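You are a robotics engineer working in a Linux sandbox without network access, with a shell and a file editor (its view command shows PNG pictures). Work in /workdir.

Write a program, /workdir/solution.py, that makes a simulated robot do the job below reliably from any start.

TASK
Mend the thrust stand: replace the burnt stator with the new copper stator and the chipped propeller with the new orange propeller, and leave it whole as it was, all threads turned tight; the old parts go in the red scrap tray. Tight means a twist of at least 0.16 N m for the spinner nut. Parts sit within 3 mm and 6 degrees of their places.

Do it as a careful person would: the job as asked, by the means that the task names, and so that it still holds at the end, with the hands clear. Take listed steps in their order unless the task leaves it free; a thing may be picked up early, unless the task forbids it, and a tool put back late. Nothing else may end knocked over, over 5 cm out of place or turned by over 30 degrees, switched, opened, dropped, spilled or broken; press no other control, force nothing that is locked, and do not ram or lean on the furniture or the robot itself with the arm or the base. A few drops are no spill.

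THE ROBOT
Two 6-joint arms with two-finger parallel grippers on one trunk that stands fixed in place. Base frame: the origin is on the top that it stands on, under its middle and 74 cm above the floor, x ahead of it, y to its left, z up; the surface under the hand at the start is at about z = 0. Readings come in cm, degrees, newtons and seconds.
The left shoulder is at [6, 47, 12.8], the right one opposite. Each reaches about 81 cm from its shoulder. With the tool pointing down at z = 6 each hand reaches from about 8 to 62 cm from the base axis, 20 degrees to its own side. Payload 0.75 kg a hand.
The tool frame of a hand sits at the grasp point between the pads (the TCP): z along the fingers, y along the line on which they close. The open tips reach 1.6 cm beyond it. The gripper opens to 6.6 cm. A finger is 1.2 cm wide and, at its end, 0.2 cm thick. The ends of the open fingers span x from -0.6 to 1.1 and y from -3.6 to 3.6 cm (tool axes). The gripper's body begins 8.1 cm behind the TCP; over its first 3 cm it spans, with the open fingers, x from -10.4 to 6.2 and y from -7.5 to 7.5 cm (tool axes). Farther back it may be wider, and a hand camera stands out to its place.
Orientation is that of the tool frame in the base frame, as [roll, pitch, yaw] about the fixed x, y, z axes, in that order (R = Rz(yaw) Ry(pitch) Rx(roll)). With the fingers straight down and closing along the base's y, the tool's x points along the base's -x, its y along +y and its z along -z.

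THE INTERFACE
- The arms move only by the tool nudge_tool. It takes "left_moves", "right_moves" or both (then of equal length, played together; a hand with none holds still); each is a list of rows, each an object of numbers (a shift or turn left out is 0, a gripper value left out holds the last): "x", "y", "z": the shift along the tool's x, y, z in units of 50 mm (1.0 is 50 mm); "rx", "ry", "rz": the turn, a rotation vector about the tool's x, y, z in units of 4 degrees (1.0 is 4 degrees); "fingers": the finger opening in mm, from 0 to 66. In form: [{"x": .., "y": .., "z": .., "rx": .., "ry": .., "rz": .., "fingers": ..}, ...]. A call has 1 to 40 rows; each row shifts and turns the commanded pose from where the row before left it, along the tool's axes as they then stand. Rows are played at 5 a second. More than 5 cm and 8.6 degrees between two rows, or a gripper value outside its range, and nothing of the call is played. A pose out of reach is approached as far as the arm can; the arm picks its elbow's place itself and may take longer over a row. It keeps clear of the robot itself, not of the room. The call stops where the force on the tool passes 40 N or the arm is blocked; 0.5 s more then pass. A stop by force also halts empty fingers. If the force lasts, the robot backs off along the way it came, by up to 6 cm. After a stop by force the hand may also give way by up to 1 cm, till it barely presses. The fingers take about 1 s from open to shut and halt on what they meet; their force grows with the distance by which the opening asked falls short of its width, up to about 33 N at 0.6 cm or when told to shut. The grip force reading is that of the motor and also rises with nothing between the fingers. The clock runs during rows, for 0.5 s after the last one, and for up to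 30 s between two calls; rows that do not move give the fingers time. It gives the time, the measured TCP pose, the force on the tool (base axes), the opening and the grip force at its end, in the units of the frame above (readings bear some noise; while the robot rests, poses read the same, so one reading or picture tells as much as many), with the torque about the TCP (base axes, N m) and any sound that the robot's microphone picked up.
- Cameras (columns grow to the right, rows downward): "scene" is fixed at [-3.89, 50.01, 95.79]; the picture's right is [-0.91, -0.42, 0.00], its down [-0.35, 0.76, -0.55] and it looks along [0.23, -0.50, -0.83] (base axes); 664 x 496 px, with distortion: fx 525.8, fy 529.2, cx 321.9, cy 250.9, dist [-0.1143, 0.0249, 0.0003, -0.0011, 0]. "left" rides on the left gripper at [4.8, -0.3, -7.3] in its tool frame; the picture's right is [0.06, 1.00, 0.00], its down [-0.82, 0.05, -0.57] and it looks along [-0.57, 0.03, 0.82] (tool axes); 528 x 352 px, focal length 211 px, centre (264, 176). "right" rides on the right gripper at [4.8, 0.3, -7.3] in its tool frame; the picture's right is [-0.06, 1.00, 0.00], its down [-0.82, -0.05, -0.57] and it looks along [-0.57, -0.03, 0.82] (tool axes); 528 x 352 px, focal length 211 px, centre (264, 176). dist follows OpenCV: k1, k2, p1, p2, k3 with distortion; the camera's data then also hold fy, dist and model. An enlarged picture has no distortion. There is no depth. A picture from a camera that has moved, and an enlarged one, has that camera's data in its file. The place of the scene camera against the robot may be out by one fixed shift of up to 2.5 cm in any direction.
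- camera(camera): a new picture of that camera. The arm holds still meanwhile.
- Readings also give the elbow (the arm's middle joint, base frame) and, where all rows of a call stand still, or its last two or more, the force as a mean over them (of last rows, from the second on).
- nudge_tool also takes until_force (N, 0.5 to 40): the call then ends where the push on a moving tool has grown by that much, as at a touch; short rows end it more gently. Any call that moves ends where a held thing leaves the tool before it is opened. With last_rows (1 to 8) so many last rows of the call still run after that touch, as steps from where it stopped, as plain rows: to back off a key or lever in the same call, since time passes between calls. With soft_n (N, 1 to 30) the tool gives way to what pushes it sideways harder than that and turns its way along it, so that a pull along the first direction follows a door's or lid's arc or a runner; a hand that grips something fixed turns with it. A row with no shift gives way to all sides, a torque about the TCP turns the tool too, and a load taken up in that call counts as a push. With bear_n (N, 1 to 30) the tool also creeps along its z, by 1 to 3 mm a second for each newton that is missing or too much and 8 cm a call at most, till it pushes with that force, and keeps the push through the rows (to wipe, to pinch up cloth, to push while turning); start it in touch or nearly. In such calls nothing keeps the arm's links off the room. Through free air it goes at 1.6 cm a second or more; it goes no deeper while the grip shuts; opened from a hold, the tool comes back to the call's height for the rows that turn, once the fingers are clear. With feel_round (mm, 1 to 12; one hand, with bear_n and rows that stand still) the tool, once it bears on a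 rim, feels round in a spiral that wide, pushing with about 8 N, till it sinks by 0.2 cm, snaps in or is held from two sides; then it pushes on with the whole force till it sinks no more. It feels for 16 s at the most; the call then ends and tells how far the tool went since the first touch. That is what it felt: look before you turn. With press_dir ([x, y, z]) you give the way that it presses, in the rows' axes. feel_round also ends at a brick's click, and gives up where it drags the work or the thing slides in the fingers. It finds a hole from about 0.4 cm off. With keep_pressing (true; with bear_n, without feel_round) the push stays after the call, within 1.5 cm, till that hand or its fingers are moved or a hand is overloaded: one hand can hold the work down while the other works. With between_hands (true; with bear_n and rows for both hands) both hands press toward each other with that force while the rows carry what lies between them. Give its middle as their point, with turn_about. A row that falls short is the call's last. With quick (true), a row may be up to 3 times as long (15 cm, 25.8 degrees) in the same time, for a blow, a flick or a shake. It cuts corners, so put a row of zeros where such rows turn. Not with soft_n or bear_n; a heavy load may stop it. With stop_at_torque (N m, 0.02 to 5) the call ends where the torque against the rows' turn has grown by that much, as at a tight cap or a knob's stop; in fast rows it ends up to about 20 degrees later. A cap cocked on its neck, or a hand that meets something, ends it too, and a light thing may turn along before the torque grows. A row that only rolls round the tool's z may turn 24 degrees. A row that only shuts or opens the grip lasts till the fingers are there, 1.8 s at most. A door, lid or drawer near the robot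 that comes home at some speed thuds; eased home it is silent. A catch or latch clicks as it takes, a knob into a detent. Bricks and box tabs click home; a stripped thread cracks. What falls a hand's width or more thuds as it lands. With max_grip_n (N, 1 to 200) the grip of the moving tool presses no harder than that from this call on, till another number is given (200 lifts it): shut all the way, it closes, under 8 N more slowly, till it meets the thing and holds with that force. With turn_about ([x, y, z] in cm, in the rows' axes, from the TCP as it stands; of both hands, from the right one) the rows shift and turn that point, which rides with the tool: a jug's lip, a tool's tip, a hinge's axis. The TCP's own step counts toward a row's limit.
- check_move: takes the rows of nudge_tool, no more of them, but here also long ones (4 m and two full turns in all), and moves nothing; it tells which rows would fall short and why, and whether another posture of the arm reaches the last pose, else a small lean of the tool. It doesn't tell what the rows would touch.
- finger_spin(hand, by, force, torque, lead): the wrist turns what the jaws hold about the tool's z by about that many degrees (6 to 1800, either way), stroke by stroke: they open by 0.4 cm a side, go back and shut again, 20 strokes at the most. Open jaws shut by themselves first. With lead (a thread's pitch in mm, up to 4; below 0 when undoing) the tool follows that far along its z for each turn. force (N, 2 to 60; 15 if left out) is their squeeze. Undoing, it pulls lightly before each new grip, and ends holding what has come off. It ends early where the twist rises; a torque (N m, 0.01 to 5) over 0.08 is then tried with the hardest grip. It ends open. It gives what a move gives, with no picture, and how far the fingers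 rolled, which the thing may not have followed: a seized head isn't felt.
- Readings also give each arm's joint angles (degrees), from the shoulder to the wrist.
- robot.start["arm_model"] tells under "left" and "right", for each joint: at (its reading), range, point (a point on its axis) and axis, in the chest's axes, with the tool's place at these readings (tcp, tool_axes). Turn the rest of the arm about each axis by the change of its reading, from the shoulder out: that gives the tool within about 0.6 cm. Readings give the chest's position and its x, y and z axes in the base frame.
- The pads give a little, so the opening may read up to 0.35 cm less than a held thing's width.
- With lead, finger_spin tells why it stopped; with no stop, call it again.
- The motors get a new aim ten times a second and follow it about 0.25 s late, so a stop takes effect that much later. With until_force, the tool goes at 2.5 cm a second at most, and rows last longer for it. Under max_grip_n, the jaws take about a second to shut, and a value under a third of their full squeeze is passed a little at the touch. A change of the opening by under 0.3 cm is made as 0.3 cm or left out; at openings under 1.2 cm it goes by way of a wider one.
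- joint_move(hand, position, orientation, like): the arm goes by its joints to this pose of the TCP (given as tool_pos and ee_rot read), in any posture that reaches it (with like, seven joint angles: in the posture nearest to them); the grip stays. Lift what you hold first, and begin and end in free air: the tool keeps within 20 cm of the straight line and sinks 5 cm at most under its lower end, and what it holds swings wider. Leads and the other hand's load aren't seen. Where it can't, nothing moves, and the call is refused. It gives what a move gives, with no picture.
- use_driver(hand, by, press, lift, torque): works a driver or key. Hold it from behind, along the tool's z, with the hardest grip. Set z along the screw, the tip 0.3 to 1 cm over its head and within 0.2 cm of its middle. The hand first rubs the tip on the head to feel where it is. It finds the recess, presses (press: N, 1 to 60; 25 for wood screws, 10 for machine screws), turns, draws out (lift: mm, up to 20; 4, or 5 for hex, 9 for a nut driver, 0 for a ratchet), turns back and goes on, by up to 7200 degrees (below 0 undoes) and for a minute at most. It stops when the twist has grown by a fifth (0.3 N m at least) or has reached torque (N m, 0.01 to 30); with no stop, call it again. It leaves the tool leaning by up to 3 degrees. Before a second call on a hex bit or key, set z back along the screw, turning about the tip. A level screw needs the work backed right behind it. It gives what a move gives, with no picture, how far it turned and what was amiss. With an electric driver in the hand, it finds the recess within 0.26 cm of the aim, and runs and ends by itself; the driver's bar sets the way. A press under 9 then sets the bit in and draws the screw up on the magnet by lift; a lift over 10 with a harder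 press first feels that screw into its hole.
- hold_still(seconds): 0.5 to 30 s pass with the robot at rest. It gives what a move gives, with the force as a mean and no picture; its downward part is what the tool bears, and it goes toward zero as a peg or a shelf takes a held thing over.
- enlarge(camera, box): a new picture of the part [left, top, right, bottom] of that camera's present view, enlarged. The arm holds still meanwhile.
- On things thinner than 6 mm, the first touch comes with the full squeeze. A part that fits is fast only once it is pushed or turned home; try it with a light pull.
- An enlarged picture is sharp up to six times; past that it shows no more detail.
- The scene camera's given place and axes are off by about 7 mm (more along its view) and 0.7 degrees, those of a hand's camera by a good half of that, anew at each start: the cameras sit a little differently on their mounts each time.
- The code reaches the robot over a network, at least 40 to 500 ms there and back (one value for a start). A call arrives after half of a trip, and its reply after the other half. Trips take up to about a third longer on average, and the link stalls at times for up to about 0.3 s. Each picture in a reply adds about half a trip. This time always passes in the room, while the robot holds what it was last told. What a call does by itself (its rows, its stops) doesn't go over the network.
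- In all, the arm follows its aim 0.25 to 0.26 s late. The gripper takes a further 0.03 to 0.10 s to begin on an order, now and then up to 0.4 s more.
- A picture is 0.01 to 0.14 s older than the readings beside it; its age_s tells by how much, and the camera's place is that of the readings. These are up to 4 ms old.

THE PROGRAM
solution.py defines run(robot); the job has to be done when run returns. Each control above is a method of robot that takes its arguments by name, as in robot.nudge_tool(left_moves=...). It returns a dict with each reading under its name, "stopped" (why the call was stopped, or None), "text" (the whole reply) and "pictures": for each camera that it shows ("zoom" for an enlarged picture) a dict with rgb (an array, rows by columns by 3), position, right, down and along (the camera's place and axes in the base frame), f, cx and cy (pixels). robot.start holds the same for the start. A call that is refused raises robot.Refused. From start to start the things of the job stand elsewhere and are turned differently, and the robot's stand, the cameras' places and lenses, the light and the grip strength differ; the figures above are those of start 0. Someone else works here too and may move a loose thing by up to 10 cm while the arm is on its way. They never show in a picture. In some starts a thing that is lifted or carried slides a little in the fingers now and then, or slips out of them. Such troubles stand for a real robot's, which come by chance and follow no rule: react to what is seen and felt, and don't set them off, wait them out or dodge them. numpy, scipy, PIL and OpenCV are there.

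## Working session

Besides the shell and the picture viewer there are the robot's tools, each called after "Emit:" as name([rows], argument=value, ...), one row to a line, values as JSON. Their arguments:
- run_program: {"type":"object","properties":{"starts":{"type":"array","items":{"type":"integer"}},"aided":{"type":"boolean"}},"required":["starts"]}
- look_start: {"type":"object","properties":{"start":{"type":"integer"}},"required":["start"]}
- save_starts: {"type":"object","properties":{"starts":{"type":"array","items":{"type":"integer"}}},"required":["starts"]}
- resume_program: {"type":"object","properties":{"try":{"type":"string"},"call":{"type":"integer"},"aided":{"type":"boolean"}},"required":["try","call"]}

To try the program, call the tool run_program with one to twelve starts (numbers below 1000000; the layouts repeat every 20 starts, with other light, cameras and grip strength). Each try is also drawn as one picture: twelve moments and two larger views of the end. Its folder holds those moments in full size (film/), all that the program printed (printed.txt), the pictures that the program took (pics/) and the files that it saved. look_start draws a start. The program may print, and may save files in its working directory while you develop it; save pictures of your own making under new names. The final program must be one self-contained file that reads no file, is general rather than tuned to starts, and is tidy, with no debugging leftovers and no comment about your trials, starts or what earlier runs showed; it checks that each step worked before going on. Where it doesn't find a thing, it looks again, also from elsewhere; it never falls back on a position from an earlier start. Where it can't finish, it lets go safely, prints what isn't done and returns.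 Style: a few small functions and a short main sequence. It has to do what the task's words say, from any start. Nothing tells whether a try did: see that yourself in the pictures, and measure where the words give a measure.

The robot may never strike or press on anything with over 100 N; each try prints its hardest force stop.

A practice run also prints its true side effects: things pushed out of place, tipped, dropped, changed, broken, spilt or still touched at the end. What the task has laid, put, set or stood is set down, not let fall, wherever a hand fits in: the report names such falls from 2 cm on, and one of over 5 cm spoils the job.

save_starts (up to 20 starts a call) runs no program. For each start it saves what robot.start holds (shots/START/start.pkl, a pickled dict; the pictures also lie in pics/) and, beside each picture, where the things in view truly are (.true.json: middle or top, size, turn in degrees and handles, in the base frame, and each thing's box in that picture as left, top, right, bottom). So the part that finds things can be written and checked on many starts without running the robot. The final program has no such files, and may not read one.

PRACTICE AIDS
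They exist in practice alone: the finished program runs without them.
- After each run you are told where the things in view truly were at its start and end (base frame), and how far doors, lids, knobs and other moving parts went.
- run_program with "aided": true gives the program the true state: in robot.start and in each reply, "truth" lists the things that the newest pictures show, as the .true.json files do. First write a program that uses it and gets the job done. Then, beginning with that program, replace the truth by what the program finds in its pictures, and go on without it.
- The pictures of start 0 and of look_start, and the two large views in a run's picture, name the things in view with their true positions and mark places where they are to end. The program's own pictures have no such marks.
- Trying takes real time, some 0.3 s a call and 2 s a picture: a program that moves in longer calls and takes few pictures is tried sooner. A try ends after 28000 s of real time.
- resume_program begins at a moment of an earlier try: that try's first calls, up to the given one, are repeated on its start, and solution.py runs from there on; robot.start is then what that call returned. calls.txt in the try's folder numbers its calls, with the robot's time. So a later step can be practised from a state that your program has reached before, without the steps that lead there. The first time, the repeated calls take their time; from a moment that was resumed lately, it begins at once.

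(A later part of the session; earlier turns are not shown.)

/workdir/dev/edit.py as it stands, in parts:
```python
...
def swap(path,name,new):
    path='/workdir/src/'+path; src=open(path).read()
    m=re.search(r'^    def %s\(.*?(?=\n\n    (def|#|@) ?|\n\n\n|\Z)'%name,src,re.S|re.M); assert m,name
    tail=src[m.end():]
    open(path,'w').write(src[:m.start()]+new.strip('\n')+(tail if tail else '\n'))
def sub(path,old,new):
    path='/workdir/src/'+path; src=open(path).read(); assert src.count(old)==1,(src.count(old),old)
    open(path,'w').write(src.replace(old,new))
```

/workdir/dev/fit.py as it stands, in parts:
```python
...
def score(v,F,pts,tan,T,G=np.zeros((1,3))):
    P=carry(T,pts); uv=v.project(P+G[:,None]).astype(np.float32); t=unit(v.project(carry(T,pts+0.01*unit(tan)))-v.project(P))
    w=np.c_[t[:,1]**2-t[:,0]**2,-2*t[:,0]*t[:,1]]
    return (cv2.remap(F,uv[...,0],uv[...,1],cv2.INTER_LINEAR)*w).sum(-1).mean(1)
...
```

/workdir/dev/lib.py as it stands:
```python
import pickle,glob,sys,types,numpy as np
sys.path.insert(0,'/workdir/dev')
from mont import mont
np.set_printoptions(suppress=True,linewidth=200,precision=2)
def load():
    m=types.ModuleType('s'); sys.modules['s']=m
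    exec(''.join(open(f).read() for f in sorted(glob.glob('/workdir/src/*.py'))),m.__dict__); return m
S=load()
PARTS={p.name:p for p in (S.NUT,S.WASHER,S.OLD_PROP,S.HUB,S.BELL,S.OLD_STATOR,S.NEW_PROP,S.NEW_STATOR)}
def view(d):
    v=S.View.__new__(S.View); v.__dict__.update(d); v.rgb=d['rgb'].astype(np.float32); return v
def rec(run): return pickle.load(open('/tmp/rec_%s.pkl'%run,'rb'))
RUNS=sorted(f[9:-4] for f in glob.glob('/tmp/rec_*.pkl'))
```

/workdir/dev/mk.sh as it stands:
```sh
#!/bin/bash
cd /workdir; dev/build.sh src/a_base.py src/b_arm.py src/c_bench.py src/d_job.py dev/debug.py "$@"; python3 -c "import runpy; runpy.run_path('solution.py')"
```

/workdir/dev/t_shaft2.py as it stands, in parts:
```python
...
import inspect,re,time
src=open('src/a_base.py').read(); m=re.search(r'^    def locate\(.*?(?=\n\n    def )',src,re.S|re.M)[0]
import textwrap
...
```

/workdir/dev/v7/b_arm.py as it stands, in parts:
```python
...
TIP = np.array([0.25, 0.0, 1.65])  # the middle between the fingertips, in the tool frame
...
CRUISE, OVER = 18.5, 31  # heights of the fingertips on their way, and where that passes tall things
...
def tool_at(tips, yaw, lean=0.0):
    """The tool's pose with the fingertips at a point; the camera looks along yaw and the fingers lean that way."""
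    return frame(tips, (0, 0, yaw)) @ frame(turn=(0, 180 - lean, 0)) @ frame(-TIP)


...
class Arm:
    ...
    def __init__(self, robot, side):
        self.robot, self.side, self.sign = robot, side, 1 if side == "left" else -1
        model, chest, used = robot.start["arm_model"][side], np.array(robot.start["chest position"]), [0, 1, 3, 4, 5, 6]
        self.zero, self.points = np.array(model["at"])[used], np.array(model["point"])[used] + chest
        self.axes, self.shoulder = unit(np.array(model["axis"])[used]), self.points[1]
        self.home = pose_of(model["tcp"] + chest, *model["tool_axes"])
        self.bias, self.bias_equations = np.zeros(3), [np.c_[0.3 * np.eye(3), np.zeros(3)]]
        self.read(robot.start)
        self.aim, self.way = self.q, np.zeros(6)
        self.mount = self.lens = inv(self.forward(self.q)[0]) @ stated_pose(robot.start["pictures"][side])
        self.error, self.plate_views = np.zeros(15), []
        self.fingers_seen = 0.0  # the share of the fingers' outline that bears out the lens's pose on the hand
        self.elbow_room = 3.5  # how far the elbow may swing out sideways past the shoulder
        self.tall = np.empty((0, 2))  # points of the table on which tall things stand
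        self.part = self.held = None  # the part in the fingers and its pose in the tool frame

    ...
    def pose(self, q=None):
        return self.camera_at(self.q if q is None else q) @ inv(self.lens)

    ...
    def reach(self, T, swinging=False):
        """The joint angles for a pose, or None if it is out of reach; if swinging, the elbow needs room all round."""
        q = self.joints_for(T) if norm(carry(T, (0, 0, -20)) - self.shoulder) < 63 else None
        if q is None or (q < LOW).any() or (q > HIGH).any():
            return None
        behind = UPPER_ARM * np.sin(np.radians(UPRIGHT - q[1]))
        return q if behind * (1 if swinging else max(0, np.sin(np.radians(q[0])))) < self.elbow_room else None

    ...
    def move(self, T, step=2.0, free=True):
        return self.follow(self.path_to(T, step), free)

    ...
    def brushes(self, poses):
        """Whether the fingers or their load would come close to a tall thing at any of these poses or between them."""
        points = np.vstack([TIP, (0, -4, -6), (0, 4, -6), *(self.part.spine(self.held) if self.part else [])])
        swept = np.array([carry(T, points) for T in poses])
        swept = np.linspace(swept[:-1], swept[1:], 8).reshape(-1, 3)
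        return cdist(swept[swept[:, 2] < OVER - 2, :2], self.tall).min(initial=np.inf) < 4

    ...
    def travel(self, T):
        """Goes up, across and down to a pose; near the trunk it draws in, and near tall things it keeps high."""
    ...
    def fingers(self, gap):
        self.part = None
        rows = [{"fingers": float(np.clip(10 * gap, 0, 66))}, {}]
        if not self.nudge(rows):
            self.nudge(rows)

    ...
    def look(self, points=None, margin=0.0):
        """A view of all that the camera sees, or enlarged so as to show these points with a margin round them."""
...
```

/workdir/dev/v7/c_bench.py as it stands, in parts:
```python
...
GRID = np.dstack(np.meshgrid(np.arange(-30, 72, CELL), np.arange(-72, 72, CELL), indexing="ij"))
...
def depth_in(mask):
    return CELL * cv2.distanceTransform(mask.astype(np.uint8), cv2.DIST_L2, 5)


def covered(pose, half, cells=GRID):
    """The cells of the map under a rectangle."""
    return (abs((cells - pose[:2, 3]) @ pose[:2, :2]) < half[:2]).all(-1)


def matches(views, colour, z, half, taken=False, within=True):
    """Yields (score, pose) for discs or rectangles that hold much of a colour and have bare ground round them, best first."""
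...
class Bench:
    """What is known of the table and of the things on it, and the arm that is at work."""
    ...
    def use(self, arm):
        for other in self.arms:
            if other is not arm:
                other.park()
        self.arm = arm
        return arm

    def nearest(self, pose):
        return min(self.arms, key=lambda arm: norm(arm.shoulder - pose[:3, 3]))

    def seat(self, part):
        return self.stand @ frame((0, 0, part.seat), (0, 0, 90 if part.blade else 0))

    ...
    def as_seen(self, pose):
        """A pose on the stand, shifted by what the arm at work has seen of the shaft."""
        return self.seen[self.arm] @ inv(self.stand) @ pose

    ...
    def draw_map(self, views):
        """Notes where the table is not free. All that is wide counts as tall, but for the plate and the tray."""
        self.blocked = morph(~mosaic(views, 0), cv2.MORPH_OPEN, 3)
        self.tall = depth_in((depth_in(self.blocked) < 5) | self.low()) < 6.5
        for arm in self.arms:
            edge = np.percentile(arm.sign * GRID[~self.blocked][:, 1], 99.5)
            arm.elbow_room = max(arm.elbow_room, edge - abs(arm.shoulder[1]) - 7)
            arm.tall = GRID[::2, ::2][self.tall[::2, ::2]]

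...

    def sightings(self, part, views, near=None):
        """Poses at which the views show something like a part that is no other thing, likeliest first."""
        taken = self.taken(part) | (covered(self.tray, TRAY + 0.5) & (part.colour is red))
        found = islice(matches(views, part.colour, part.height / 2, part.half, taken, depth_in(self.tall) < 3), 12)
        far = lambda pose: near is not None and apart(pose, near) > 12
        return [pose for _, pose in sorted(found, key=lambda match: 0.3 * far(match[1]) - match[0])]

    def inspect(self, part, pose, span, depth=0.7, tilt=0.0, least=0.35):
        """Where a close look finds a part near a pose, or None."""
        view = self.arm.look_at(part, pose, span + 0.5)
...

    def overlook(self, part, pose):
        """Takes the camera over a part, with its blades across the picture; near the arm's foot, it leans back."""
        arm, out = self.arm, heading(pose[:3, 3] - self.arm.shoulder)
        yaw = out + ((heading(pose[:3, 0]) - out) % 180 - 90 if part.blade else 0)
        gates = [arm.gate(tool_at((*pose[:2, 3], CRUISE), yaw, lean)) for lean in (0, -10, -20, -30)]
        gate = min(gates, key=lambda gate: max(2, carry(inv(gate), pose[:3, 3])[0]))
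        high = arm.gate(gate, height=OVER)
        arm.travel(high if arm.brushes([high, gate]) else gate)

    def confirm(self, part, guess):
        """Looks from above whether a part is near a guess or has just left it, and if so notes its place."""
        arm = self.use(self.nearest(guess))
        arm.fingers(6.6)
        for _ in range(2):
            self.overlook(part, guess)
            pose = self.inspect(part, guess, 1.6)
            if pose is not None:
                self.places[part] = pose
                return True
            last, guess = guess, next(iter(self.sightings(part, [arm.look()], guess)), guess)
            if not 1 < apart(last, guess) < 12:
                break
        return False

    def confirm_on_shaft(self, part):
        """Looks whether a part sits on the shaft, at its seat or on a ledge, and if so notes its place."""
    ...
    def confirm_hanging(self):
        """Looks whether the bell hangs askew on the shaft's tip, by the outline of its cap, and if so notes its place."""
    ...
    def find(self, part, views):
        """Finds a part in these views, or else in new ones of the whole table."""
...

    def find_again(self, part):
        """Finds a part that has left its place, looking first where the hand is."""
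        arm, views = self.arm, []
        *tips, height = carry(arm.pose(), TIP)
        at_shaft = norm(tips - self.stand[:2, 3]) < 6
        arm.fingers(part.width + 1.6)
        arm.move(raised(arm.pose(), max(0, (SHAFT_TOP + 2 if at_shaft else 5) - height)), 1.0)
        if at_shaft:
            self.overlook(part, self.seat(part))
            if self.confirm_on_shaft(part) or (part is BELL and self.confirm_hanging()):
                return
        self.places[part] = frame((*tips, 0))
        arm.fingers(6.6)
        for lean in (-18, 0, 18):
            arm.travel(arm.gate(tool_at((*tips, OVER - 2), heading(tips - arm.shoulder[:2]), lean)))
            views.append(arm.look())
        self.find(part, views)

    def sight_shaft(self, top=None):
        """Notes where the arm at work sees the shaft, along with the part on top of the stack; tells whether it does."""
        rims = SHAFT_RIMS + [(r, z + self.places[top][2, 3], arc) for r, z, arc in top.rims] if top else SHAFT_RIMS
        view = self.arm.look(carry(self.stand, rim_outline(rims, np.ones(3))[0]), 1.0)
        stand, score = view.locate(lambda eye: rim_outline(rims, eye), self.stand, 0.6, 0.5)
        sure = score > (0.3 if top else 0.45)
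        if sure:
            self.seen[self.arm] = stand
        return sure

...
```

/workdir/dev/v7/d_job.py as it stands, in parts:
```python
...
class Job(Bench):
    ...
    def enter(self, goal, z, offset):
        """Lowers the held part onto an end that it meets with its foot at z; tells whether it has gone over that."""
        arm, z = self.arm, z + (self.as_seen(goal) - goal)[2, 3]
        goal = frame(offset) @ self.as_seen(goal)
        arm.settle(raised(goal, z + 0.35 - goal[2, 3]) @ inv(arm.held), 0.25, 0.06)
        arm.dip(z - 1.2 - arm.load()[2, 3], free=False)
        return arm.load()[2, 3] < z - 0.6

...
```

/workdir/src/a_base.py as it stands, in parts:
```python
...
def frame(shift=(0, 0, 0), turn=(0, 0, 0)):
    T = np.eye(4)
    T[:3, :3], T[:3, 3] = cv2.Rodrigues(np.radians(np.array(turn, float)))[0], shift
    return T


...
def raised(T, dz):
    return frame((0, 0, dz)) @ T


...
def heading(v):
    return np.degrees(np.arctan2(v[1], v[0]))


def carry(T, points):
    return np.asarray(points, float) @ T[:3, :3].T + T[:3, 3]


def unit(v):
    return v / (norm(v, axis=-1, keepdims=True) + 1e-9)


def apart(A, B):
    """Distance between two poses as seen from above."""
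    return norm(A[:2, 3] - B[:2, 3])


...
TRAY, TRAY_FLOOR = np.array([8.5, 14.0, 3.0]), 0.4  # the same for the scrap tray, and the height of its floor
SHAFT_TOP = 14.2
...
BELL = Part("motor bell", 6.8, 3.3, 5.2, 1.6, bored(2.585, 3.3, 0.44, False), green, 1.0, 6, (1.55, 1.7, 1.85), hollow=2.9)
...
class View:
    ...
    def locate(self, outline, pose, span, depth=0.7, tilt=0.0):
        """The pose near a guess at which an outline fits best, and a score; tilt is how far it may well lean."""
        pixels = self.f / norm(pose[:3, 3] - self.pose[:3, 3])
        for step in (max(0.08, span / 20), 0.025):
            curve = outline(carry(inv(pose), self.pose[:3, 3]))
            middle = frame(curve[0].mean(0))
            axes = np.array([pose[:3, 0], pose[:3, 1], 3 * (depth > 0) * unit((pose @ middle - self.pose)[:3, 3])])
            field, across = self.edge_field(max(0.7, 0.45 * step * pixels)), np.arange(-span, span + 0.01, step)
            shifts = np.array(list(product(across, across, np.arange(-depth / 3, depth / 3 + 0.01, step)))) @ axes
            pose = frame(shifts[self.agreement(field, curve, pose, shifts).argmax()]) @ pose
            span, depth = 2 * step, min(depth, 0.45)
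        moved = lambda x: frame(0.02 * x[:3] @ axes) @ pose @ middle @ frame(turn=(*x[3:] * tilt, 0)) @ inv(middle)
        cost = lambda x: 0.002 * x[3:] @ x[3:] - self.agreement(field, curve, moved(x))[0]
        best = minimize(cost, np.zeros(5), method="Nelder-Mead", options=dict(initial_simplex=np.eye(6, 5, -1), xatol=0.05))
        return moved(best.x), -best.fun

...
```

View /tmp/m.png

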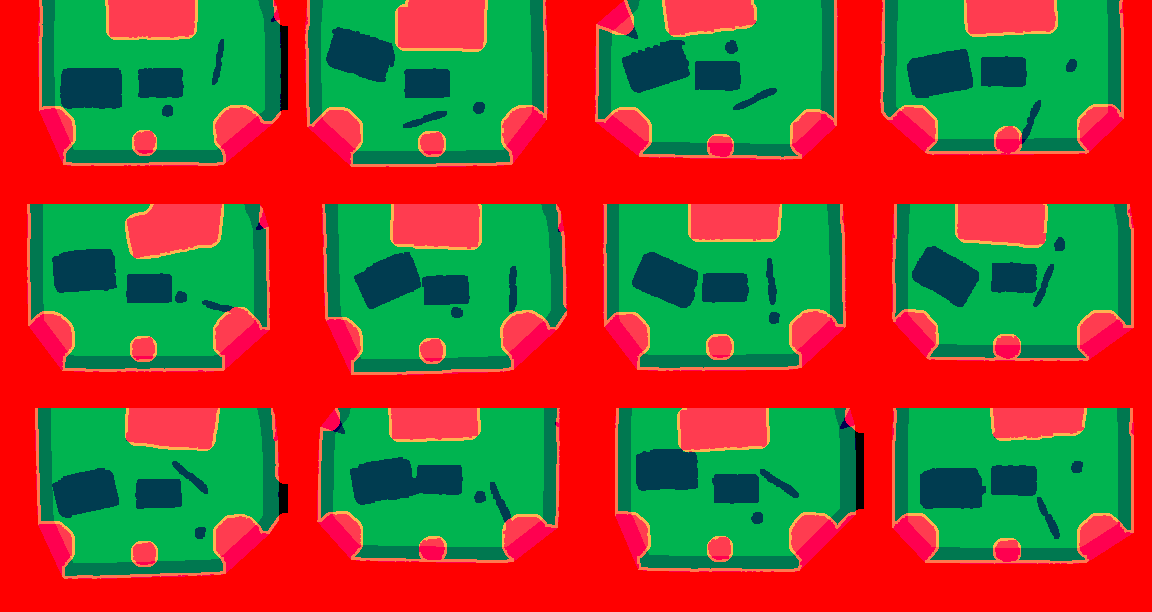

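```bash
cd /workdir && python3 - <<'E'
import sys; sys.path.insert(0,'dev')
from edit import *
sub('a_base.py','''        for step in (max(0.08, span / 20), 0.025):''','''        for step in (max(0.08 if depth else 0.03, span / 20), 0.025):''')
sub('a_base.py','''and a score; tilt is how far it may well lean."""''','''and a score.

        It is sought span far sideways and depth far along the line of sight; tilt is how far it may well lean."""''')
sub('b_arm.py','''        self.elbow_room = 3.5  # how far the elbow may swing out sideways past the shoulder
''','''        self.edge = 0.0  # how far the table is known to reach on this arm's side; a wall may stand there
''')
sub('b_arm.py','''        return q if behind * (1 if swinging else max(0, np.sin(np.radians(q[0])))) < self.elbow_room else None''',
'''        room = max(3.5, self.edge - abs(self.shoulder[1]) - 7)
        return q if behind * (1 if swinging else max(0, np.sin(np.radians(q[0])))) < room else None''')
sub('c_bench.py','''            edge = np.percentile(arm.sign * GRID[~self.blocked][:, 1], 99.5)
            arm.elbow_room = max(arm.elbow_room, edge - abs(arm.shoulder[1]) - 7)
''','''            arm.edge = np.percentile(arm.sign * GRID[~self.blocked][:, 1], 99.5)
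''')
swap('c_bench.py','sightings','''
    def sightings(self, part, views, near=None):
        """Poses at which the views show something like a part that is no other thing, likeliest first."""
        taken = self.taken(part) | (covered(self.tray, TRAY + 0.5) & (part.colour is red))
        within = (depth_in(self.tall) < 3) & (depth_in(hull_of(~self.blocked)) > 4)
        found = islice(matches(views, part.colour, part.height / 2, part.half, taken, within), 12)
        far = lambda pose: near is not None and apart(pose, near) > 12
        return [pose for _, pose in sorted(found, key=lambda match: 0.3 * far(match[1]) - match[0])]
''')
sub('c_bench.py','''def covered(pose, half''','''def hull_of(mask):
    return cv2.fillConvexPoly(np.zeros(mask.shape, np.uint8), cv2.convexHull(cv2.findNonZero(mask.astype(np.uint8))), 1)


def covered(pose, half''')
swap('c_bench.py','overlook','''
    def overlook(self, part, pose, turn=0.0, height=CRUISE):
        """Takes the camera over a part, with its blades across the picture; near the arm's foot, it leans back."""
        arm, out = self.arm, heading(pose[:3, 3] - self.arm.shoulder)
        yaw = out + turn + ((heading(pose[:3, 0]) - out - turn) % 180 - 90 if part.blade and not turn else 0)
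        tips = pose[0, 3], arm.sign * min(arm.sign * pose[1, 3], arm.edge - 12), height
        gates = [arm.gate(tool_at(tips, yaw, lean)) for lean in (0, -10, -20, -30)]
        gate = min(gates, key=lambda gate: (arm.reach(gate) is None, max(2, carry(inv(gate), pose[:3, 3])[0])))
        high = arm.gate(gate, height=OVER)
        arm.fingers(6.6)
        with suppress(Stuck):
            arm.travel(high if arm.brushes([high, gate]) else gate)
'''.replace('(heading(pose[:3, 0]) - out - turn)','(heading(pose[:3, 0]) - out)'))
sub('c_bench.py','''        arm = self.use(self.nearest(guess))
        arm.fingers(6.6)
''','''        arm = self.use(self.nearest(guess))
''')
swap('c_bench.py','find_again','''
    def search_shaft(self, part):
        """Looks from three sides whether a part is on the shaft, and if so notes its place."""
        self.use(self.nearest(self.stand))
        for turn in (0, 40, -40):
            self.overlook(part, self.seat(part), turn)
            if self.confirm_on_shaft(part) or (part is BELL and self.confirm_hanging()):
                return True
        return False

    def find_again(self, part):
        """Finds a part that has left its place, looking first where the hand is."""
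        tips, views = self.arm.pose() @ frame(TIP), []
        at_shaft = apart(tips, self.stand) < 6
        self.arm.fingers(part.width + 1.6)
        self.arm.move(raised(self.arm.pose(), max(0, (SHAFT_TOP + 2 if at_shaft else 5) - tips[2, 3])), 1.0)
        if at_shaft and self.search_shaft(part):
            return
        self.places[part] = last = frame((*tips[:2, 3], 0))
        for back, turn in ((14, 1), (0, 45), (0, -45)):
            self.overlook(part, frame(back * unit((self.arm.shoulder - last[:3, 3]) * [1, 1, 0])) @ last, turn, OVER - 2)
            views.append(self.arm.look())
        self.find(part, views)
''')
sub('c_bench.py','''self.stand, 0.6, 0.5)
        sure = score > (0.3 if top else 0.45)''','''self.stand, 0.6, 0)
        sure = score > (0.25 if top else 0.45)''')
sub('d_job.py','''        arm, z = self.arm, z + (self.as_seen(goal) - goal)[2, 3]
        goal = frame(offset) @ self.as_seen(goal)
''','''        arm, goal = self.arm, frame(offset) @ self.as_seen(goal)
''')
E
grep -n "overlook" -A0 src/*.py
```

```text
src/c_bench.py:193:    def overlook(self, part, pose, turn=0.0, height=CRUISE):
--
src/c_bench.py:209:            self.overlook(part, guess)
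--
src/c_bench.py:259:            self.overlook(part, self.seat(part), turn)
--
src/c_bench.py:274:            self.overlook(part, frame(back * unit((self.arm.shoulder - last[:3, 3]) * [1, 1, 0])) @ last, turn, OVER - 2)
```

```bash
cd /workdir && python3 - <<'E'
import sys; sys.path.insert(0,'dev')
from edit import *
swap('c_bench.py','overlook','''
    def across(self, part, pose):
        """The turn of the camera that lays a part's blades across the picture."""
        return (heading(pose[:3, 0]) - heading(pose[:3, 3] - self.arm.shoulder)) % 180 - 90 if part.blade else 0

    def overlook(self, point, turn, height=CRUISE):
        """Takes the camera over a point as far as it can, facing outward but for a turn; near the arm's foot, it leans back."""
        arm = self.arm
        tips = point[0], arm.sign * min(arm.sign * point[1], arm.edge - 12), height
        gates = [arm.gate(tool_at(tips, heading(point - arm.shoulder) + turn, lean)) for lean in (0, -10, -20, -30)]
        gate = min(gates, key=lambda gate: (arm.reach(gate) is None, max(2, carry(inv(gate), point)[0])))
        high = arm.gate(gate, height=OVER)
        arm.fingers(6.6)
        with suppress(Stuck):
            arm.travel(high if arm.brushes([high, gate]) else gate)
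''')
sub('c_bench.py','self.overlook(part, guess)','self.overlook(guess[:3, 3], self.across(part, guess))')
sub('c_bench.py','self.overlook(part, self.seat(part), turn)','self.overlook(self.seat(part)[:3, 3], self.across(part, self.seat(part)) + turn)')
swap('c_bench.py','find_again','''
    def find_again(self, part):
        """Finds a part that has left its place, looking first where the hand is."""
        tips, views = carry(self.arm.pose(), TIP), []
        last = frame(tips * [1, 1, 0])
        at_shaft = apart(last, self.stand) < 6
        self.arm.fingers(part.width + 1.6)
        self.arm.move(raised(self.arm.pose(), max(0, (SHAFT_TOP + 2 if at_shaft else 5) - tips[2])), 1.0)
        if at_shaft and self.search_shaft(part):
            return
        self.places[part] = last
        for back, turn in ((14, 0), (0, 45), (0, -45)):
            self.overlook(last[:3, 3] + back * unit((self.arm.shoulder - tips) * [1, 1, 0]), turn, OVER - 2)
            views.append(self.arm.look())
        self.find(part, views)
''')
E
cat > dev/t_over.py <<'E'
# feasibility of the overlook poses over the table
import pickle,sys; sys.path.insert(0,'dev')
from lib import *
L=pickle.load(open('runs/024_start160/log.pkl','rb'))
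class R: start=L[0][2]
B=S.Bench(R()); arm=B.arms[1]; B.arm=arm; arm.edge=58
got=[]; arm.travel=lambda T: got.append(T); arm.fingers=lambda g:None
for h in (S.CRUISE,S.OVER-2):
  for turn in (0,45,-45,90,-90,130):
    s=''
    for x,y in ((31,-8),(35,2),(50,-5),(55,-30),(40,-52),(20,-41),(22,-30),(10,-28),(5,-15),(12,-3),(-2,-20)):
        B.overlook(np.array([x,y,0.]),turn,h); T=got[-1]; t=S.carry(T,S.TIP)
        s+=' %s(%3.0f,%3.0f|%2.0f)'%('!' if arm.reach(T) is None else ' ',t[0]-x,t[1]-y,np.degrees(np.arccos(min(1,-T[2,2]))))
    print(h,turn,s)
E
python3 dev/t_over.py
```

```text
18.5 0   (  0,  0| 0)  ( -2, -3| 0)  ( -6, -6| 0)  (  0,  0| 0)  (  0,  6| 0)  (  3,  1|20)  (  0,  0|10)  (  1,  3|10)  (  0,  0| 0)  (  0,  0| 0)  (  0,  0| 0)
18.5 45   (  0,  0| 0)  ( -2, -3| 0)  ( -6, -6| 0)  (  0,  0| 0)  (  0,  6|10)  (  5,  2|20)  (  0,  0|10)  (  1,  4|10)  (  0,  0| 0)  (  0,  0| 0)  (  0,  0| 0)
18.5 -45   (  0,  0| 0)  ( -2, -3| 0)  ( -6, -6| 0)  (  0,  0| 0)  (  0,  6| 0)  (  5,  2|20)  (  0,  0|10)  (  1,  4|10)  (  0,  0| 0)  (  0,  0| 0)  (  0,  0| 0)
18.5 90   (  0,  0| 0)  ( -2, -3| 0)  ( -6, -6| 0)  (  0,  0| 0)  (  0,  6|20)  ( 10,  4| 0)  (  2,  2| 0)  (  1,  7| 0)  (  0,  0| 0)  (  0,  0| 0)  (  0,  0| 0)
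18.5 -90   (  0,  0| 0)  ( -2, -3| 0)  ( -6, -6| 0)  (  0,  0| 0)  (  0,  6| 0)  ( 10,  4| 0)  (  2,  2| 0)  (  1,  7| 0)  (  0,  0| 0)  (  0,  0| 0)  (  0,  0| 0)
18.5 130   (  0,  0| 0)  ( -1, -1|10)  ( -4, -3|10)  (  0,  0| 0)  (  0,  6|20)  ( 10,  4| 0)  (  2,  2| 0)  (  1,  7| 0)  (  0,  0| 0)  (  0,  0| 0)  (  0,  0| 0)
29 0   ( -1, -1| 0)  ( -6, -9| 0)  (-11,-10| 0)  ( -6, -2| 0)  (  0,  6| 0)  (  6,  2|10)  (  0,  0|10)  (  0,  2|10)  (  0,  0| 0)  (  0,  0| 0)  (  0,  0| 0)
29 45   (  0,  0| 0)  ( -6, -9| 0)  (-11,-10| 0)  ( -6, -2| 0)  (  0,  6|10)  (  6,  3|10)  (  1,  1| 0)  (  1,  3|10)  (  0,  0| 0)  (  0,  0| 0)  (  0,  0| 0)
29 -45   (  0,  0| 0)  ( -6, -9| 0)  (-11,-10| 0)  ( -6, -2| 0)  (  0,  6| 0)  (  6,  3|10)  (  1,  1| 0)  (  1,  3|10)  (  0,  0| 0)  (  0,  0| 0)  (  0,  0| 0)
29 90   (  0,  0| 0)  ( -6, -9| 0)  (-11,-10| 0)  ( -6, -2| 0)  (  0,  6|10)  (  9,  4| 0)  (  1,  1| 0)  (  1,  6| 0)  (  0,  0| 0)  (  0,  0| 0)  (  0,  0| 0)
29 -90   (  0,  0| 0)  ( -6, -9| 0)  (-11,-10| 0)  ( -6, -2| 0)  (  0,  6| 0)  (  9,  4| 0)  (  1,  1| 0)  (  1,  6| 0)  (  0,  0| 0)  (  0,  0| 0)  (  0,  0| 0)
29 130   (  0,  0| 0)  ( -4, -7|10)  ( -7, -6|20)  ( -3, -1|10)  (  0,  6|10)  (  9,  4| 0)  (  1,  1| 0)  (  1,  6| 0)  (  0,  0| 0)  (  0,  0| 0)  (  0,  0| 0)
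```

```bash
cd /workdir && dev/mk.sh
```

```text
(no output)
```

Emit:
run_program(starts=[160,161,162,163,164,165,166,167,168,169,170,171], aided=true)

```text
start 160: the program ran to its end; ended at 926 s after 529 calls; force stops 0; side effects: none; picture: runs/025_start160/film.png
truly, at the start (base frame, cm): new copper stator middle [15.0, -18.6, 1.2], turned 33.0 degrees; motor bell middle [30.0, -8.0, 8.5], turned -90.0 degrees; knurled drive hub middle [30.0, -8.0, 10.7], turned -90.0 degrees; new orange propeller middle [32.9, -29.7, 0.6], turned -126.0 degrees; red prop washer middle [30.0, -8.0, 12.8], turned -90.0 degrees; spinner nut middle [30.0, -8.0, 14.9], turned -90.0 degrees; burnt stator middle [30.0, -8.0, 7.8], turned -90.0 degrees; chipped propeller middle [30.0, -8.0, 11.9], turned -90.0 degrees; red scrap tray top [38.4, 26.3, 0.4], turned -89.0 degrees; red scrap tray middle [38.4, 26.3, 1.5], turned -89.0 degrees; thrust stand leaflet middle [60.5, -1.8, 13.3], turned -87.0 degrees
truly, at the end (base frame, cm): new copper stator middle [30.0, -8.0, 7.8], turned 30.0 degrees; motor bell middle [30.1, -8.0, 8.5], turned -91.0 degrees; knurled drive hub middle [30.0, -8.0, 10.7], turned -82.0 degrees; new orange propeller middle [30.0, -8.1, 11.9], turned -91.0 degrees; red prop washer middle [30.1, -8.0, 12.8], turned -1.0 degrees; spinner nut middle [30.0, -8.0, 14.9], turned 22.0 degrees; burnt stator middle [40.8, 25.9, 1.6], turned 0.0 degrees; chipped propeller middle [35.4, 26.0, 1.0], turned -90.0 degrees; red scrap tray top [38.4, 26.3, 0.4], turned -89.0 degrees; red scrap tray middle [38.4, 26.3, 1.5], turned -89.0 degrees
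   [call 517 nudge_tool stopped: stopped in row 32 (right hand): the torque grew by the amount asked; the commanded pose is now the measured one]
   [call 525 nudge_tool stopped: stopped in row 3 (right hand): the torque grew by the amount asked; the commanded pose is now the measured one]
The thrust stand is mended.

start 161: the program ran to its end; ended at 1212 s after 665 calls; force stops 0; side effects: none; picture: runs/025_start161/film.png
truly, at the start (base frame, cm): new copper stator middle [41.4, -34.5, 1.2], turned -23.0 degrees; motor bell middle [35.0, -3.0, 8.5], turned -90.0 degrees; knurled drive hub middle [35.0, -3.0, 10.7], turned -90.0 degrees; new orange propeller middle [16.7, -20.3, 0.6], turned -155.0 degrees; red prop washer middle [35.0, -3.0, 12.8], turned -90.0 degrees; spinner nut middle [35.0, -3.0, 14.9], turned -90.0 degrees; burnt stator middle [35.0, -3.0, 7.8], turned -90.0 degrees; chipped propeller middle [35.0, -3.0, 11.9], turned -90.0 degrees; red scrap tray top [30.3, 27.8, 0.4], turned -89.0 degrees; red scrap tray middle [30.3, 27.8, 1.5], turned -89.0 degrees
truly, at the end (base frame, cm): new copper stator middle [35.0, -3.0, 7.8], turned -30.0 degrees; motor bell middle [35.0, -2.9, 8.5], turned -90.0 degrees; knurled drive hub middle [35.0, -3.0, 10.7], turned -82.0 degrees; new orange propeller middle [35.0, -3.0, 11.9], turned -91.0 degrees; red prop washer middle [35.0, -3.0, 12.8], turned -91.0 degrees; spinner nut middle [35.0, -3.0, 14.9], turned -42.0 degrees; burnt stator middle [27.9, 28.2, 1.6], turned 0.0 degrees; chipped propeller middle [33.3, 28.0, 1.0], turned -90.0 degrees; red scrap tray middle [30.3, 27.8, 1.5], turned -89.0 degrees
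   [call 654 nudge_tool stopped: stopped in row 9 (right hand): the torque grew by the amount asked; the commanded pose is now the measured one]
   [call 661 nudge_tool stopped: stopped in row 3 (right hand): the torque grew by the amount asked; the commanded pose is now the measured one]
The thrust stand is mended.

start 162: the program ran to its end; ended at 1093 s after 589 calls; force stops 0; side effects: none; picture: runs/025_start162/film.png
truly, at the start (base frame, cm): new copper stator middle [24.6, -16.5, 1.2], turned -163.0 degrees; motor bell middle [25.0, 2.0, 8.5], turned -90.0 degrees; knurled drive hub middle [25.0, 2.0, 10.7], turned -90.0 degrees; new orange propeller middle [27.2, -30.2, 0.6], turned 174.0 degrees; red prop washer middle [25.0, 2.0, 12.8], turned -90.0 degrees; spinner nut middle [25.0, 2.0, 14.9], turned -90.0 degrees; burnt stator middle [25.0, 2.0, 7.8], turned -90.0 degrees; chipped propeller middle [25.0, 2.0, 11.9], turned -90.0 degrees; red scrap tray top [30.5, 29.5, 0.4], turned -91.0 degrees; red scrap tray middle [30.5, 29.5, 1.5], turned -91.0 degrees; thrust stand leaflet middle [54.7, -8.5, 13.3], turned -88.0 degrees
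truly, at the end (base frame, cm): new copper stator middle [25.0, 2.0, 7.8], turned -150.0 degrees; motor bell middle [25.0, 1.9, 8.5], turned -92.0 degrees; knurled drive hub middle [25.0, 1.9, 10.7], turned -90.0 degrees; new orange propeller middle [25.0, 2.0, 11.9], turned -91.0 degrees; red prop washer middle [25.0, 2.0, 12.8], turned -90.0 degrees; spinner nut middle [25.0, 2.0, 14.9], turned -167.0 degrees; burnt stator middle [32.9, 29.5, 1.6], turned 1.0 degrees; chipped propeller middle [27.5, 29.5, 1.0], turned -90.0 degrees; red scrap tray top [30.5, 29.5, 0.4], turned -91.0 degrees; red scrap tray middle [30.5, 29.5, 1.5], turned -91.0 degrees; thrust stand leaflet middle [54.7, -8.5, 13.3], turned -88.0 degrees
   [call 579 nudge_tool stopped: stopped in row 12 (left hand): the torque grew by the amount asked; the commanded pose is now the measured one]
   [call 585 nudge_tool stopped: stopped in row 3 (left hand): the torque grew by the amount asked; the commanded pose is now the measured one]
The thrust stand is mended.

start 163: the program ran to its end; ended at 919 s after 528 calls; force stops 0; side effects: none; picture: runs/025_start163/film.png
truly, at the start (base frame, cm): new copper stator middle [25.1, -29.8, 1.2], turned 38.0 degrees; motor bell middle [30.0, 2.0, 8.5], turned -90.0 degrees; knurled drive hub middle [30.0, 2.0, 10.7], turned -90.0 degrees; new orange propeller middle [31.2, -11.7, 0.6], turned -170.0 degrees; red prop washer middle [30.0, 2.0, 12.8], turned -90.0 degrees; spinner nut middle [30.0, 2.0, 14.9], turned -90.0 degrees; burnt stator middle [30.0, 2.0, 7.8], turned -90.0 degrees; chipped propeller middle [30.0, 2.0, 11.9], turned -90.0 degrees; red scrap tray top [45.2, 29.6, 0.4], turned -110.0 degrees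; red scrap tray middle [45.2, 29.6, 1.5], turned -110.0 degrees; thrust stand leaflet middle [58.0, -13.1, 13.3], turned -84.0 degrees
truly, at the end (base frame, cm): new copper stator middle [30.0, 1.9, 7.8], turned 30.0 degrees; motor bell middle [30.1, 2.0, 8.5], turned -90.0 degrees; knurled drive hub middle [30.0, 2.1, 10.7], turned -91.0 degrees; new orange propeller middle [30.1, 2.0, 11.9], turned -91.0 degrees; red prop washer middle [30.0, 2.0, 12.8], turned -90.0 degrees; spinner nut middle [30.0, 2.0, 14.9], turned 156.0 degrees; burnt stator middle [47.4, 28.6, 1.6], turned -20.0 degrees; chipped propeller middle [42.3, 30.5, 1.0], turned -109.0 degrees; red scrap tray top [45.2, 29.6, 0.4], turned -110.0 degrees; red scrap tray middle [45.2, 29.6, 1.5], turned -110.0 degrees; thrust stand leaflet middle [58.0, -13.1, 13.3], turned -84.0 degrees
   [call 518 nudge_tool stopped: stopped in row 37 (left hand): the torque grew by the amount asked; the commanded pose is now the measured one]
   [call 524 nudge_tool stopped: stopped in row 3 (left hand): the torque grew by the amount asked; the commanded pose is now the measured one]
The thrust stand is mended.

start 164: the program ran to its end; ended at 1189 s after 664 calls; force stops 0; side effects: none; picture: runs/025_start164/film.png
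truly, at the start (base frame, cm): new copper stator middle [22.1, -26.0, 1.2], turned 6.0 degrees; motor bell middle [10.0, -8.0, 8.5], turned -90.0 degrees; knurled drive hub middle [10.0, -8.0, 10.7], turned -90.0 degrees; new orange propeller middle [-7.6, -16.7, 0.6], turned 159.0 degrees; red prop washer middle [10.0, -8.0, 12.8], turned -90.0 degrees; spinner nut middle [10.0, -8.0, 14.9], turned -90.0 degrees; chipped propeller middle [10.0, -8.0, 11.9], turned -90.0 degrees; red scrap tray top [17.4, 22.1, 0.4], turned -79.0 degrees; thrust stand leaflet middle [40.9, -7.1, 13.3], turned -91.0 degrees; red scrap tray middle [17.4, 22.1, 1.5], turned -79.0 degrees
truly, at the end (base frame, cm): new copper stator middle [9.9, -8.0, 7.8], turned -120.0 degrees; motor bell middle [10.0, -8.0, 8.5], turned -89.0 degrees; knurled drive hub middle [10.0, -8.0, 10.7], turned -92.0 degrees; new orange propeller middle [10.0, -8.1, 11.9], turned -90.0 degrees; red prop washer middle [10.0, -8.0, 12.8], turned -90.0 degrees; spinner nut middle [10.0, -8.0, 14.9], turned 65.0 degrees; burnt stator middle [19.6, 22.1, 1.6], turned 11.0 degrees; chipped propeller middle [14.2, 21.1, 1.0], turned -79.0 degrees; red scrap tray top [17.4, 22.1, 0.4], turned -79.0 degrees; red scrap tray middle [17.4, 22.1, 1.5], turned -79.0 degrees; thrust stand leaflet middle [40.9, -7.1, 13.3], turned -91.0 degrees
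Trying again: the right hand cannot reach its goal
   [call 648 nudge_tool stopped: stopped in row 39 (right hand): the torque grew by the amount asked; the commanded pose is now the measured one]
   [call 655 nudge_tool stopped: stopped in row 5 (right hand): the torque grew by the amount asked; the commanded pose is now the measured one]
The thrust stand is mended.

start 165: the program ran to its end; ended at 2364 s after 1496 calls; force stops 12, the hardest at 48 N; side effects: ts bell is still touched; picture: runs/025_start165/film.png
truly, at the start (base frame, cm): new copper stator middle [16.3, -36.5, 1.2], turned -48.0 degrees; motor bell middle [30.0, -8.0, 8.5], turned -90.0 degrees; knurled drive hub middle [30.0, -8.0, 10.7], turned -90.0 degrees; new orange propeller middle [29.2, -25.9, 0.6], turned 162.0 degrees; red prop washer middle [30.0, -8.0, 12.8], turned -90.0 degrees; spinner nut middle [30.0, -8.0, 14.9], turned -90.0 degrees; burnt stator middle [30.0, -8.0, 7.8], turned -90.0 degrees; chipped propeller middle [30.0, -8.0, 11.9], turned -90.0 degrees; red scrap tray top [36.0, 22.4, 0.4], turned -90.0 degrees; thrust stand leaflet middle [58.0, -9.7, 13.3], turned -96.0 degrees; red scrap tray middle [36.0, 22.4, 1.5], turned -90.0 degrees
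truly, at the end (base frame, cm): new copper stator middle [30.0, -8.0, 7.8], turned -61.0 degrees; motor bell middle [32.2, -38.6, 22.8], turned -113.0 degrees; knurled drive hub middle [33.2, -38.6, 22.1], turned -87.0 degrees; new orange propeller middle [29.2, -25.9, 0.6], turned 162.0 degrees; red prop washer middle [12.7, -19.8, 0.4], turned -116.0 degrees; spinner nut middle [16.9, -11.0, 1.7], turned 64.0 degrees; burnt stator middle [38.3, 22.6, 1.6], turned -1.0 degrees; chipped propeller middle [32.8, 22.7, 1.0], turned -95.0 degrees; red scrap tray top [36.0, 22.4, 0.4], turned -90.0 degrees; red scrap tray middle [36.0, 22.4, 1.5], turned -90.0 degrees; thrust stand leaflet middle [58.0, -9.7, 13.3], turned -96.0 degrees
the force on the tool passed its limit at 40 N (the readings are from after the stop); the commanded pose is now the measured one]
   [call 339 nudge_tool stopped: stopped in row 4 (right hand): the force on the tool passed its limit at 40 N (the readings are from after the stop); the commanded pose is now the measured one]
Trying again: the right hand is stopped on its way
   [call 341 nudge_tool stopped: stopped in row 11 (right hand): the force on the tool passed its limit at 41 N (the readings are from after the stop); the commanded pose is now the measured one]
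   [call 342 nudge_tool stopped: stopped in row 6 (right hand): the arm was blocked; the commanded pose is now the measured one]
Trying again: the right hand is stopped on its way
   [call 344 nudge_tool stopped: stopped in row 6 (right hand): the force on the tool passed its limit at 42 N (the readings are from after the stop); the commanded pose is now the measured one]
   [call 345 nudge_tool stopped: stopped in row 6 (right hand): the force on the tool passed its limit at 40 N (the readings are from after the stop); the commanded pose is now the measured one]
Trying again: the right hand is stopped on its way
   [call 347 nudge_tool stopped: stopped in row 4 (right hand): the force on the tool passed its limit at 47 N (the readings are from after the stop); the commanded pose is now the measured one]
   [call 348 nudge_tool stopped: stopped in row 4 (right hand): the force on the tool passed its limit at 45 N (the readings are from after the stop); the commanded pose is now the measured one]
Trying again: the right hand is stopped on its way
   [call 350 nudge_tool stopped: stopped in row 5 (right hand): the force on the tool passed its limit at 44 N (the readings are from after the stop); the commanded pose is now the measured one]
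   [call 351 nudge_tool stopped: stopped in row 4 (right hand): the force on the tool passed its limit at 48 N (the readings are from after the stop); the commanded pose is now the measured one]
Trying again: the right hand is stopped on its way
   [call 554 nudge_tool stopped: stopped in row 9 (right hand): the force on the tool passed its limit at 43 N (the readings are from after the stop); the commanded pose is now the measured one]
Trying again: the right hand does not get down to its goal
Stopped: the knurled drive hub is not to be found
Not done: mount the knurled drive hub; mount the new orange propeller; mount the red prop washer; mount the spinner nut

start 166: the program ran to its end; ended at 959 s after 572 calls; force stops 0; side effects: none; picture: runs/025_start166/film.png
truly, at the start (base frame, cm): new copper stator middle [48.3, -30.6, 1.2], turned 60.0 degrees; motor bell middle [30.0, 2.0, 8.5], turned -90.0 degrees; knurled drive hub middle [30.0, 2.0, 10.7], turned -90.0 degrees; new orange propeller middle [41.8, -8.7, 0.6], turned 69.0 degrees; red prop washer middle [30.0, 2.0, 12.8], turned -90.0 degrees; spinner nut middle [30.0, 2.0, 14.9], turned -90.0 degrees; burnt stator middle [30.0, 2.0, 7.8], turned -90.0 degrees; chipped propeller middle [30.0, 2.0, 11.9], turned -90.0 degrees; red scrap tray top [31.5, 33.9, 0.4], turned -110.0 degrees; red scrap tray middle [31.5, 33.9, 1.5], turned -110.0 degrees; thrust stand leaflet middle [62.6, -2.8, 13.3], turned -91.0 degrees
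truly, at the end (base frame, cm): new copper stator middle [30.0, 2.0, 7.8], turned 61.0 degrees; motor bell middle [30.1, 2.0, 8.5], turned -89.0 degrees; knurled drive hub middle [30.0, 2.0, 10.7], turned -53.0 degrees; new orange propeller middle [30.0, 2.0, 11.9], turned 89.0 degrees; red prop washer middle [30.0, 2.0, 12.8], turned -90.0 degrees; spinner nut middle [30.0, 2.0, 14.9], turned 154.0 degrees; burnt stator middle [28.4, 34.7, 1.6], turned -20.0 degrees; chipped propeller middle [33.8, 33.3, 1.0], turned -109.0 degrees; red scrap tray top [31.5, 33.9, 0.4], turned -110.0 degrees; red scrap tray middle [31.5, 33.9, 1.5], turned -110.0 degrees
   [call 559 nudge_tool stopped: stopped in row 37 (left hand): the torque grew by the amount asked; the commanded pose is now the measured one]
   [call 568 nudge_tool stopped: stopped in row 3 (left hand): the torque grew by the amount asked; the commanded pose is now the measured one]
The thrust stand is mended.

start 167: the program ran to its end; ended at 1096 s after 549 calls; force stops 0; side effects: none; picture: runs/025_start167/film.png
truly, at the start (base frame, cm): new copper stator middle [14.3, -24.5, 1.2], turned 68.0 degrees; motor bell middle [35.0, -8.0, 8.5], turned -90.0 degrees; knurled drive hub middle [35.0, -8.0, 10.7], turned -90.0 degrees; new orange propeller middle [44.9, -20.8, 0.6], turned 80.0 degrees; red prop washer middle [35.0, -8.0, 12.8], turned -90.0 degrees; spinner nut middle [35.0, -8.0, 14.9], turned -90.0 degrees; burnt stator middle [35.0, -8.0, 7.8], turned -90.0 degrees; chipped propeller middle [35.0, -8.0, 11.9], turned -90.0 degrees; red scrap tray top [35.3, 26.2, 0.4], turned -89.0 degrees; red scrap tray middle [35.3, 26.2, 1.5], turned -89.0 degrees
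truly, at the end (base frame, cm): new copper stator middle [34.9, -8.0, 7.8], turned 60.0 degrees; motor bell middle [35.0, -8.0, 8.5], turned -89.0 degrees; knurled drive hub middle [35.0, -8.1, 10.7], turned -78.0 degrees; new orange propeller middle [35.0, -7.9, 11.9], turned 90.0 degrees; red prop washer middle [35.0, -8.1, 12.8], turned -90.0 degrees; spinner nut middle [35.0, -8.0, 14.9], turned 47.0 degrees; burnt stator middle [33.1, 26.3, 1.6], turned 27.0 degrees; chipped propeller middle [38.5, 26.0, 1.0], turned -100.0 degrees; red scrap tray middle [35.3, 26.2, 1.5], turned -89.0 degrees
   [call 539 nudge_tool stopped: stopped in row 32 (right hand): the torque grew by the amount asked; the commanded pose is now the measured one]
   [call 545 nudge_tool stopped: stopped in row 3 (right hand): the torque grew by the amount asked; the commanded pose is now the measured one]
The thrust stand is mended.

start 168: the program ran to its end; ended at 1007 s after 580 calls; force stops 0; side effects: none; picture: runs/025_start168/film.png
truly, at the start (base frame, cm): new copper stator middle [45.2, -15.8, 1.2], turned 98.0 degrees; motor bell middle [35.0, -3.0, 8.5], turned -90.0 degrees; knurled drive hub middle [35.0, -3.0, 10.7], turned -90.0 degrees; new orange propeller middle [24.5, -28.1, 0.6], turned 124.0 degrees; red prop washer middle [35.0, -3.0, 12.8], turned -90.0 degrees; spinner nut middle [35.0, -3.0, 14.9], turned -90.0 degrees; burnt stator middle [35.0, -3.0, 7.8], turned -90.0 degrees; chipped propeller middle [35.0, -3.0, 11.9], turned -90.0 degrees; red scrap tray top [27.5, 25.0, 0.4], turned -70.0 degrees; red scrap tray middle [27.5, 25.0, 1.5], turned -70.0 degrees; thrust stand leaflet middle [65.0, -4.5, 13.3], turned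 -84.0 degrees
truly, at the end (base frame, cm): new copper stator middle [35.1, -3.0, 7.8], turned 120.0 degrees; motor bell middle [34.9, -3.0, 8.5], turned -90.0 degrees; knurled drive hub middle [35.1, -3.0, 10.7], turned -90.0 degrees; new orange propeller middle [35.0, -3.0, 11.9], turned -90.0 degrees; red prop washer middle [34.9, -3.0, 12.8], turned -89.0 degrees; spinner nut middle [35.0, -3.0, 14.9], turned 68.0 degrees; burnt stator middle [29.5, 25.5, 1.6], turned 20.0 degrees; chipped propeller middle [24.2, 23.5, 1.0], turned 112.0 degrees; red scrap tray top [27.5, 25.0, 0.4], turned -70.0 degrees; red scrap tray middle [27.5, 25.0, 1.5], turned -70.0 degrees
   [call 570 nudge_tool stopped: stopped in row 34 (right hand): the torque grew by the amount asked; the commanded pose is now the measured one]
   [call 576 nudge_tool stopped: stopped in row 3 (right hand): the torque grew by the amount asked; the commanded pose is now the measured one]
The thrust stand is mended.

start 169: the program ran to its end; ended at 1006 s after 588 calls; force stops 0; side effects: none; picture: runs/025_start169/film.png
truly, at the start (base frame, cm): new copper stator middle [29.5, -27.5, 1.2], turned -164.0 degrees; motor bell middle [30.0, -8.0, 8.5], turned -90.0 degrees; knurled drive hub middle [30.0, -8.0, 10.7], turned -90.0 degrees; new orange propeller middle [40.7, -47.4, 0.6], turned -25.0 degrees; red prop washer middle [30.0, -8.0, 12.8], turned -90.0 degrees; spinner nut middle [30.0, -8.0, 14.9], turned -90.0 degrees; burnt stator middle [30.0, -8.0, 7.8], turned -90.0 degrees; chipped propeller middle [30.0, -8.0, 11.9], turned -90.0 degrees; red scrap tray top [33.7, 27.4, 0.4], turned -85.0 degrees; thrust stand leaflet middle [51.4, -16.7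, 13.3], turned -102.0 degrees; red scrap tray middle [33.7, 27.4, 1.5], turned -85.0 degrees
truly, at the end (base frame, cm): new copper stator middle [30.0, -8.0, 7.8], turned -149.0 degrees; motor bell middle [30.1, -8.0, 8.5], turned -90.0 degrees; knurled drive hub middle [30.0, -8.0, 10.7], turned -90.0 degrees; new orange propeller middle [30.0, -7.9, 11.9], turned 90.0 degrees; red prop washer middle [30.0, -8.0, 12.8], turned -98.0 degrees; spinner nut middle [30.0, -8.0, 14.9], turned 54.0 degrees; burnt stator middle [36.1, 27.5, 1.6], turned 6.0 degrees; chipped propeller middle [30.6, 27.0, 1.0], turned -84.0 degrees; red scrap tray top [33.7, 27.4, 0.4], turned -85.0 degrees; red scrap tray middle [33.7, 27.4, 1.5], turned -85.0 degrees; thrust stand leaflet middle [51.4, -16.7, 13.3], turned -102.0 degrees
   [call 572 nudge_tool stopped: stopped in row 36 (right hand): the torque grew by the amount asked; the commanded pose is now the measured one]
   [call 582 nudge_tool stopped: stopped in row 3 (right hand): the torque grew by the amount asked; the commanded pose is now the measured one]
The thrust stand is mended.

start 170: the program ran to its end; ended at 1073 s after 561 calls; force stops 0; side effects: none; picture: runs/025_start170/film.png
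truly, at the start (base frame, cm): new copper stator middle [15.7, -11.7, 1.2], turned -22.0 degrees; motor bell middle [30.0, -8.0, 8.5], turned -90.0 degrees; knurled drive hub middle [30.0, -8.0, 10.7], turned -90.0 degrees; new orange propeller middle [40.4, -37.2, 0.6], turned 168.0 degrees; red prop washer middle [30.0, -8.0, 12.8], turned -90.0 degrees; spinner nut middle [30.0, -8.0, 14.9], turned -90.0 degrees; burnt stator middle [30.0, -8.0, 7.8], turned -90.0 degrees; chipped propeller middle [30.0, -8.0, 11.9], turned -90.0 degrees; red scrap tray top [26.4, 26.2, 0.4], turned -91.0 degrees; red scrap tray middle [26.4, 26.2, 1.5], turned -91.0 degrees; thrust stand leaflet middle [63.4, -3.7, 13.3], turned -89.0 degrees
truly, at the end (base frame, cm): new copper stator middle [30.0, -8.0, 7.8], turned -30.0 degrees; motor bell middle [30.0, -7.9, 8.5], turned -90.0 degrees; knurled drive hub middle [30.0, -8.0, 10.7], turned -90.0 degrees; new orange propeller middle [30.0, -7.9, 11.9], turned -90.0 degrees; red prop washer middle [30.0, -8.0, 12.8], turned -90.0 degrees; spinner nut middle [30.0, -8.0, 14.9], turned 139.0 degrees; burnt stator middle [23.8, 25.8, 1.6], turned 1.0 degrees; chipped propeller middle [29.4, 25.6, 1.0], turned -89.0 degrees; red scrap tray top [26.4, 26.2, 0.4], turned -91.0 degrees; red scrap tray middle [26.4, 26.2, 1.5], turned -91.0 degrees
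Trying again: the new copper stator has been moved
   [call 548 nudge_tool stopped: stopped in row 36 (right hand): the torque grew by the amount asked; the commanded pose is now the measured one]
   [call 557 nudge_tool stopped: stopped in row 4 (right hand): the torque grew by the amount asked; the commanded pose is now the measured one]
The thrust stand is mended.

start 171: the program ran to its end; ended at 1108 s after 577 calls; force stops 0; side effects: none; picture: runs/025_start171/film.png
truly, at the start (base frame, cm): new copper stator middle [17.3, -23.6, 1.2], turned 103.0 degrees; motor bell middle [30.0, 2.0, 8.5], turned -90.0 degrees; knurled drive hub middle [30.0, 2.0, 10.7], turned -90.0 degrees; new orange propeller middle [12.3, 3.1, 0.6], turned -74.0 degrees; red prop washer middle [30.0, 2.0, 12.8], turned -90.0 degrees; spinner nut middle [30.0, 2.0, 14.9], turned -90.0 degrees; burnt stator middle [30.0, 2.0, 7.8], turned -90.0 degrees; chipped propeller middle [30.0, 2.0, 11.9], turned -90.0 degrees; red scrap tray top [43.6, 34.5, 0.4], turned -109.0 degrees; thrust stand leaflet middle [57.7, -5.3, 13.3], turned -92.0 degrees; red scrap tray middle [43.6, 34.5, 1.5], turned -109.0 degrees
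truly, at the end (base frame, cm): new copper stator middle [30.0, 1.9, 7.8], turned 90.0 degrees; motor bell middle [30.0, 1.9, 8.5], turned -89.0 degrees; knurled drive hub middle [30.0, 2.0, 10.7], turned -87.0 degrees; new orange propeller middle [30.0, 2.0, 11.9], turned 89.0 degrees; red prop washer middle [30.0, 2.0, 12.8], turned -97.0 degrees; spinner nut middle [30.0, 2.0, 14.9], turned -173.0 degrees; burnt stator middle [45.8, 33.4, 1.6], turned -18.0 degrees; chipped propeller middle [40.3, 35.2, 1.0], turned -109.0 degrees; red scrap tray top [43.6, 34.5, 0.4], turned -109.0 degrees; red scrap tray middle [43.6, 34.5, 1.5], turned -109.0 degrees
   [call 567 nudge_tool stopped: stopped in row 6 (left hand): the torque grew by the amount asked; the commanded pose is now the measured one]
   [call 573 nudge_tool stopped: stopped in row 5 (left hand): the torque grew by the amount asked; the commanded pose is now the measured one]
The thrust stand is mended.
```

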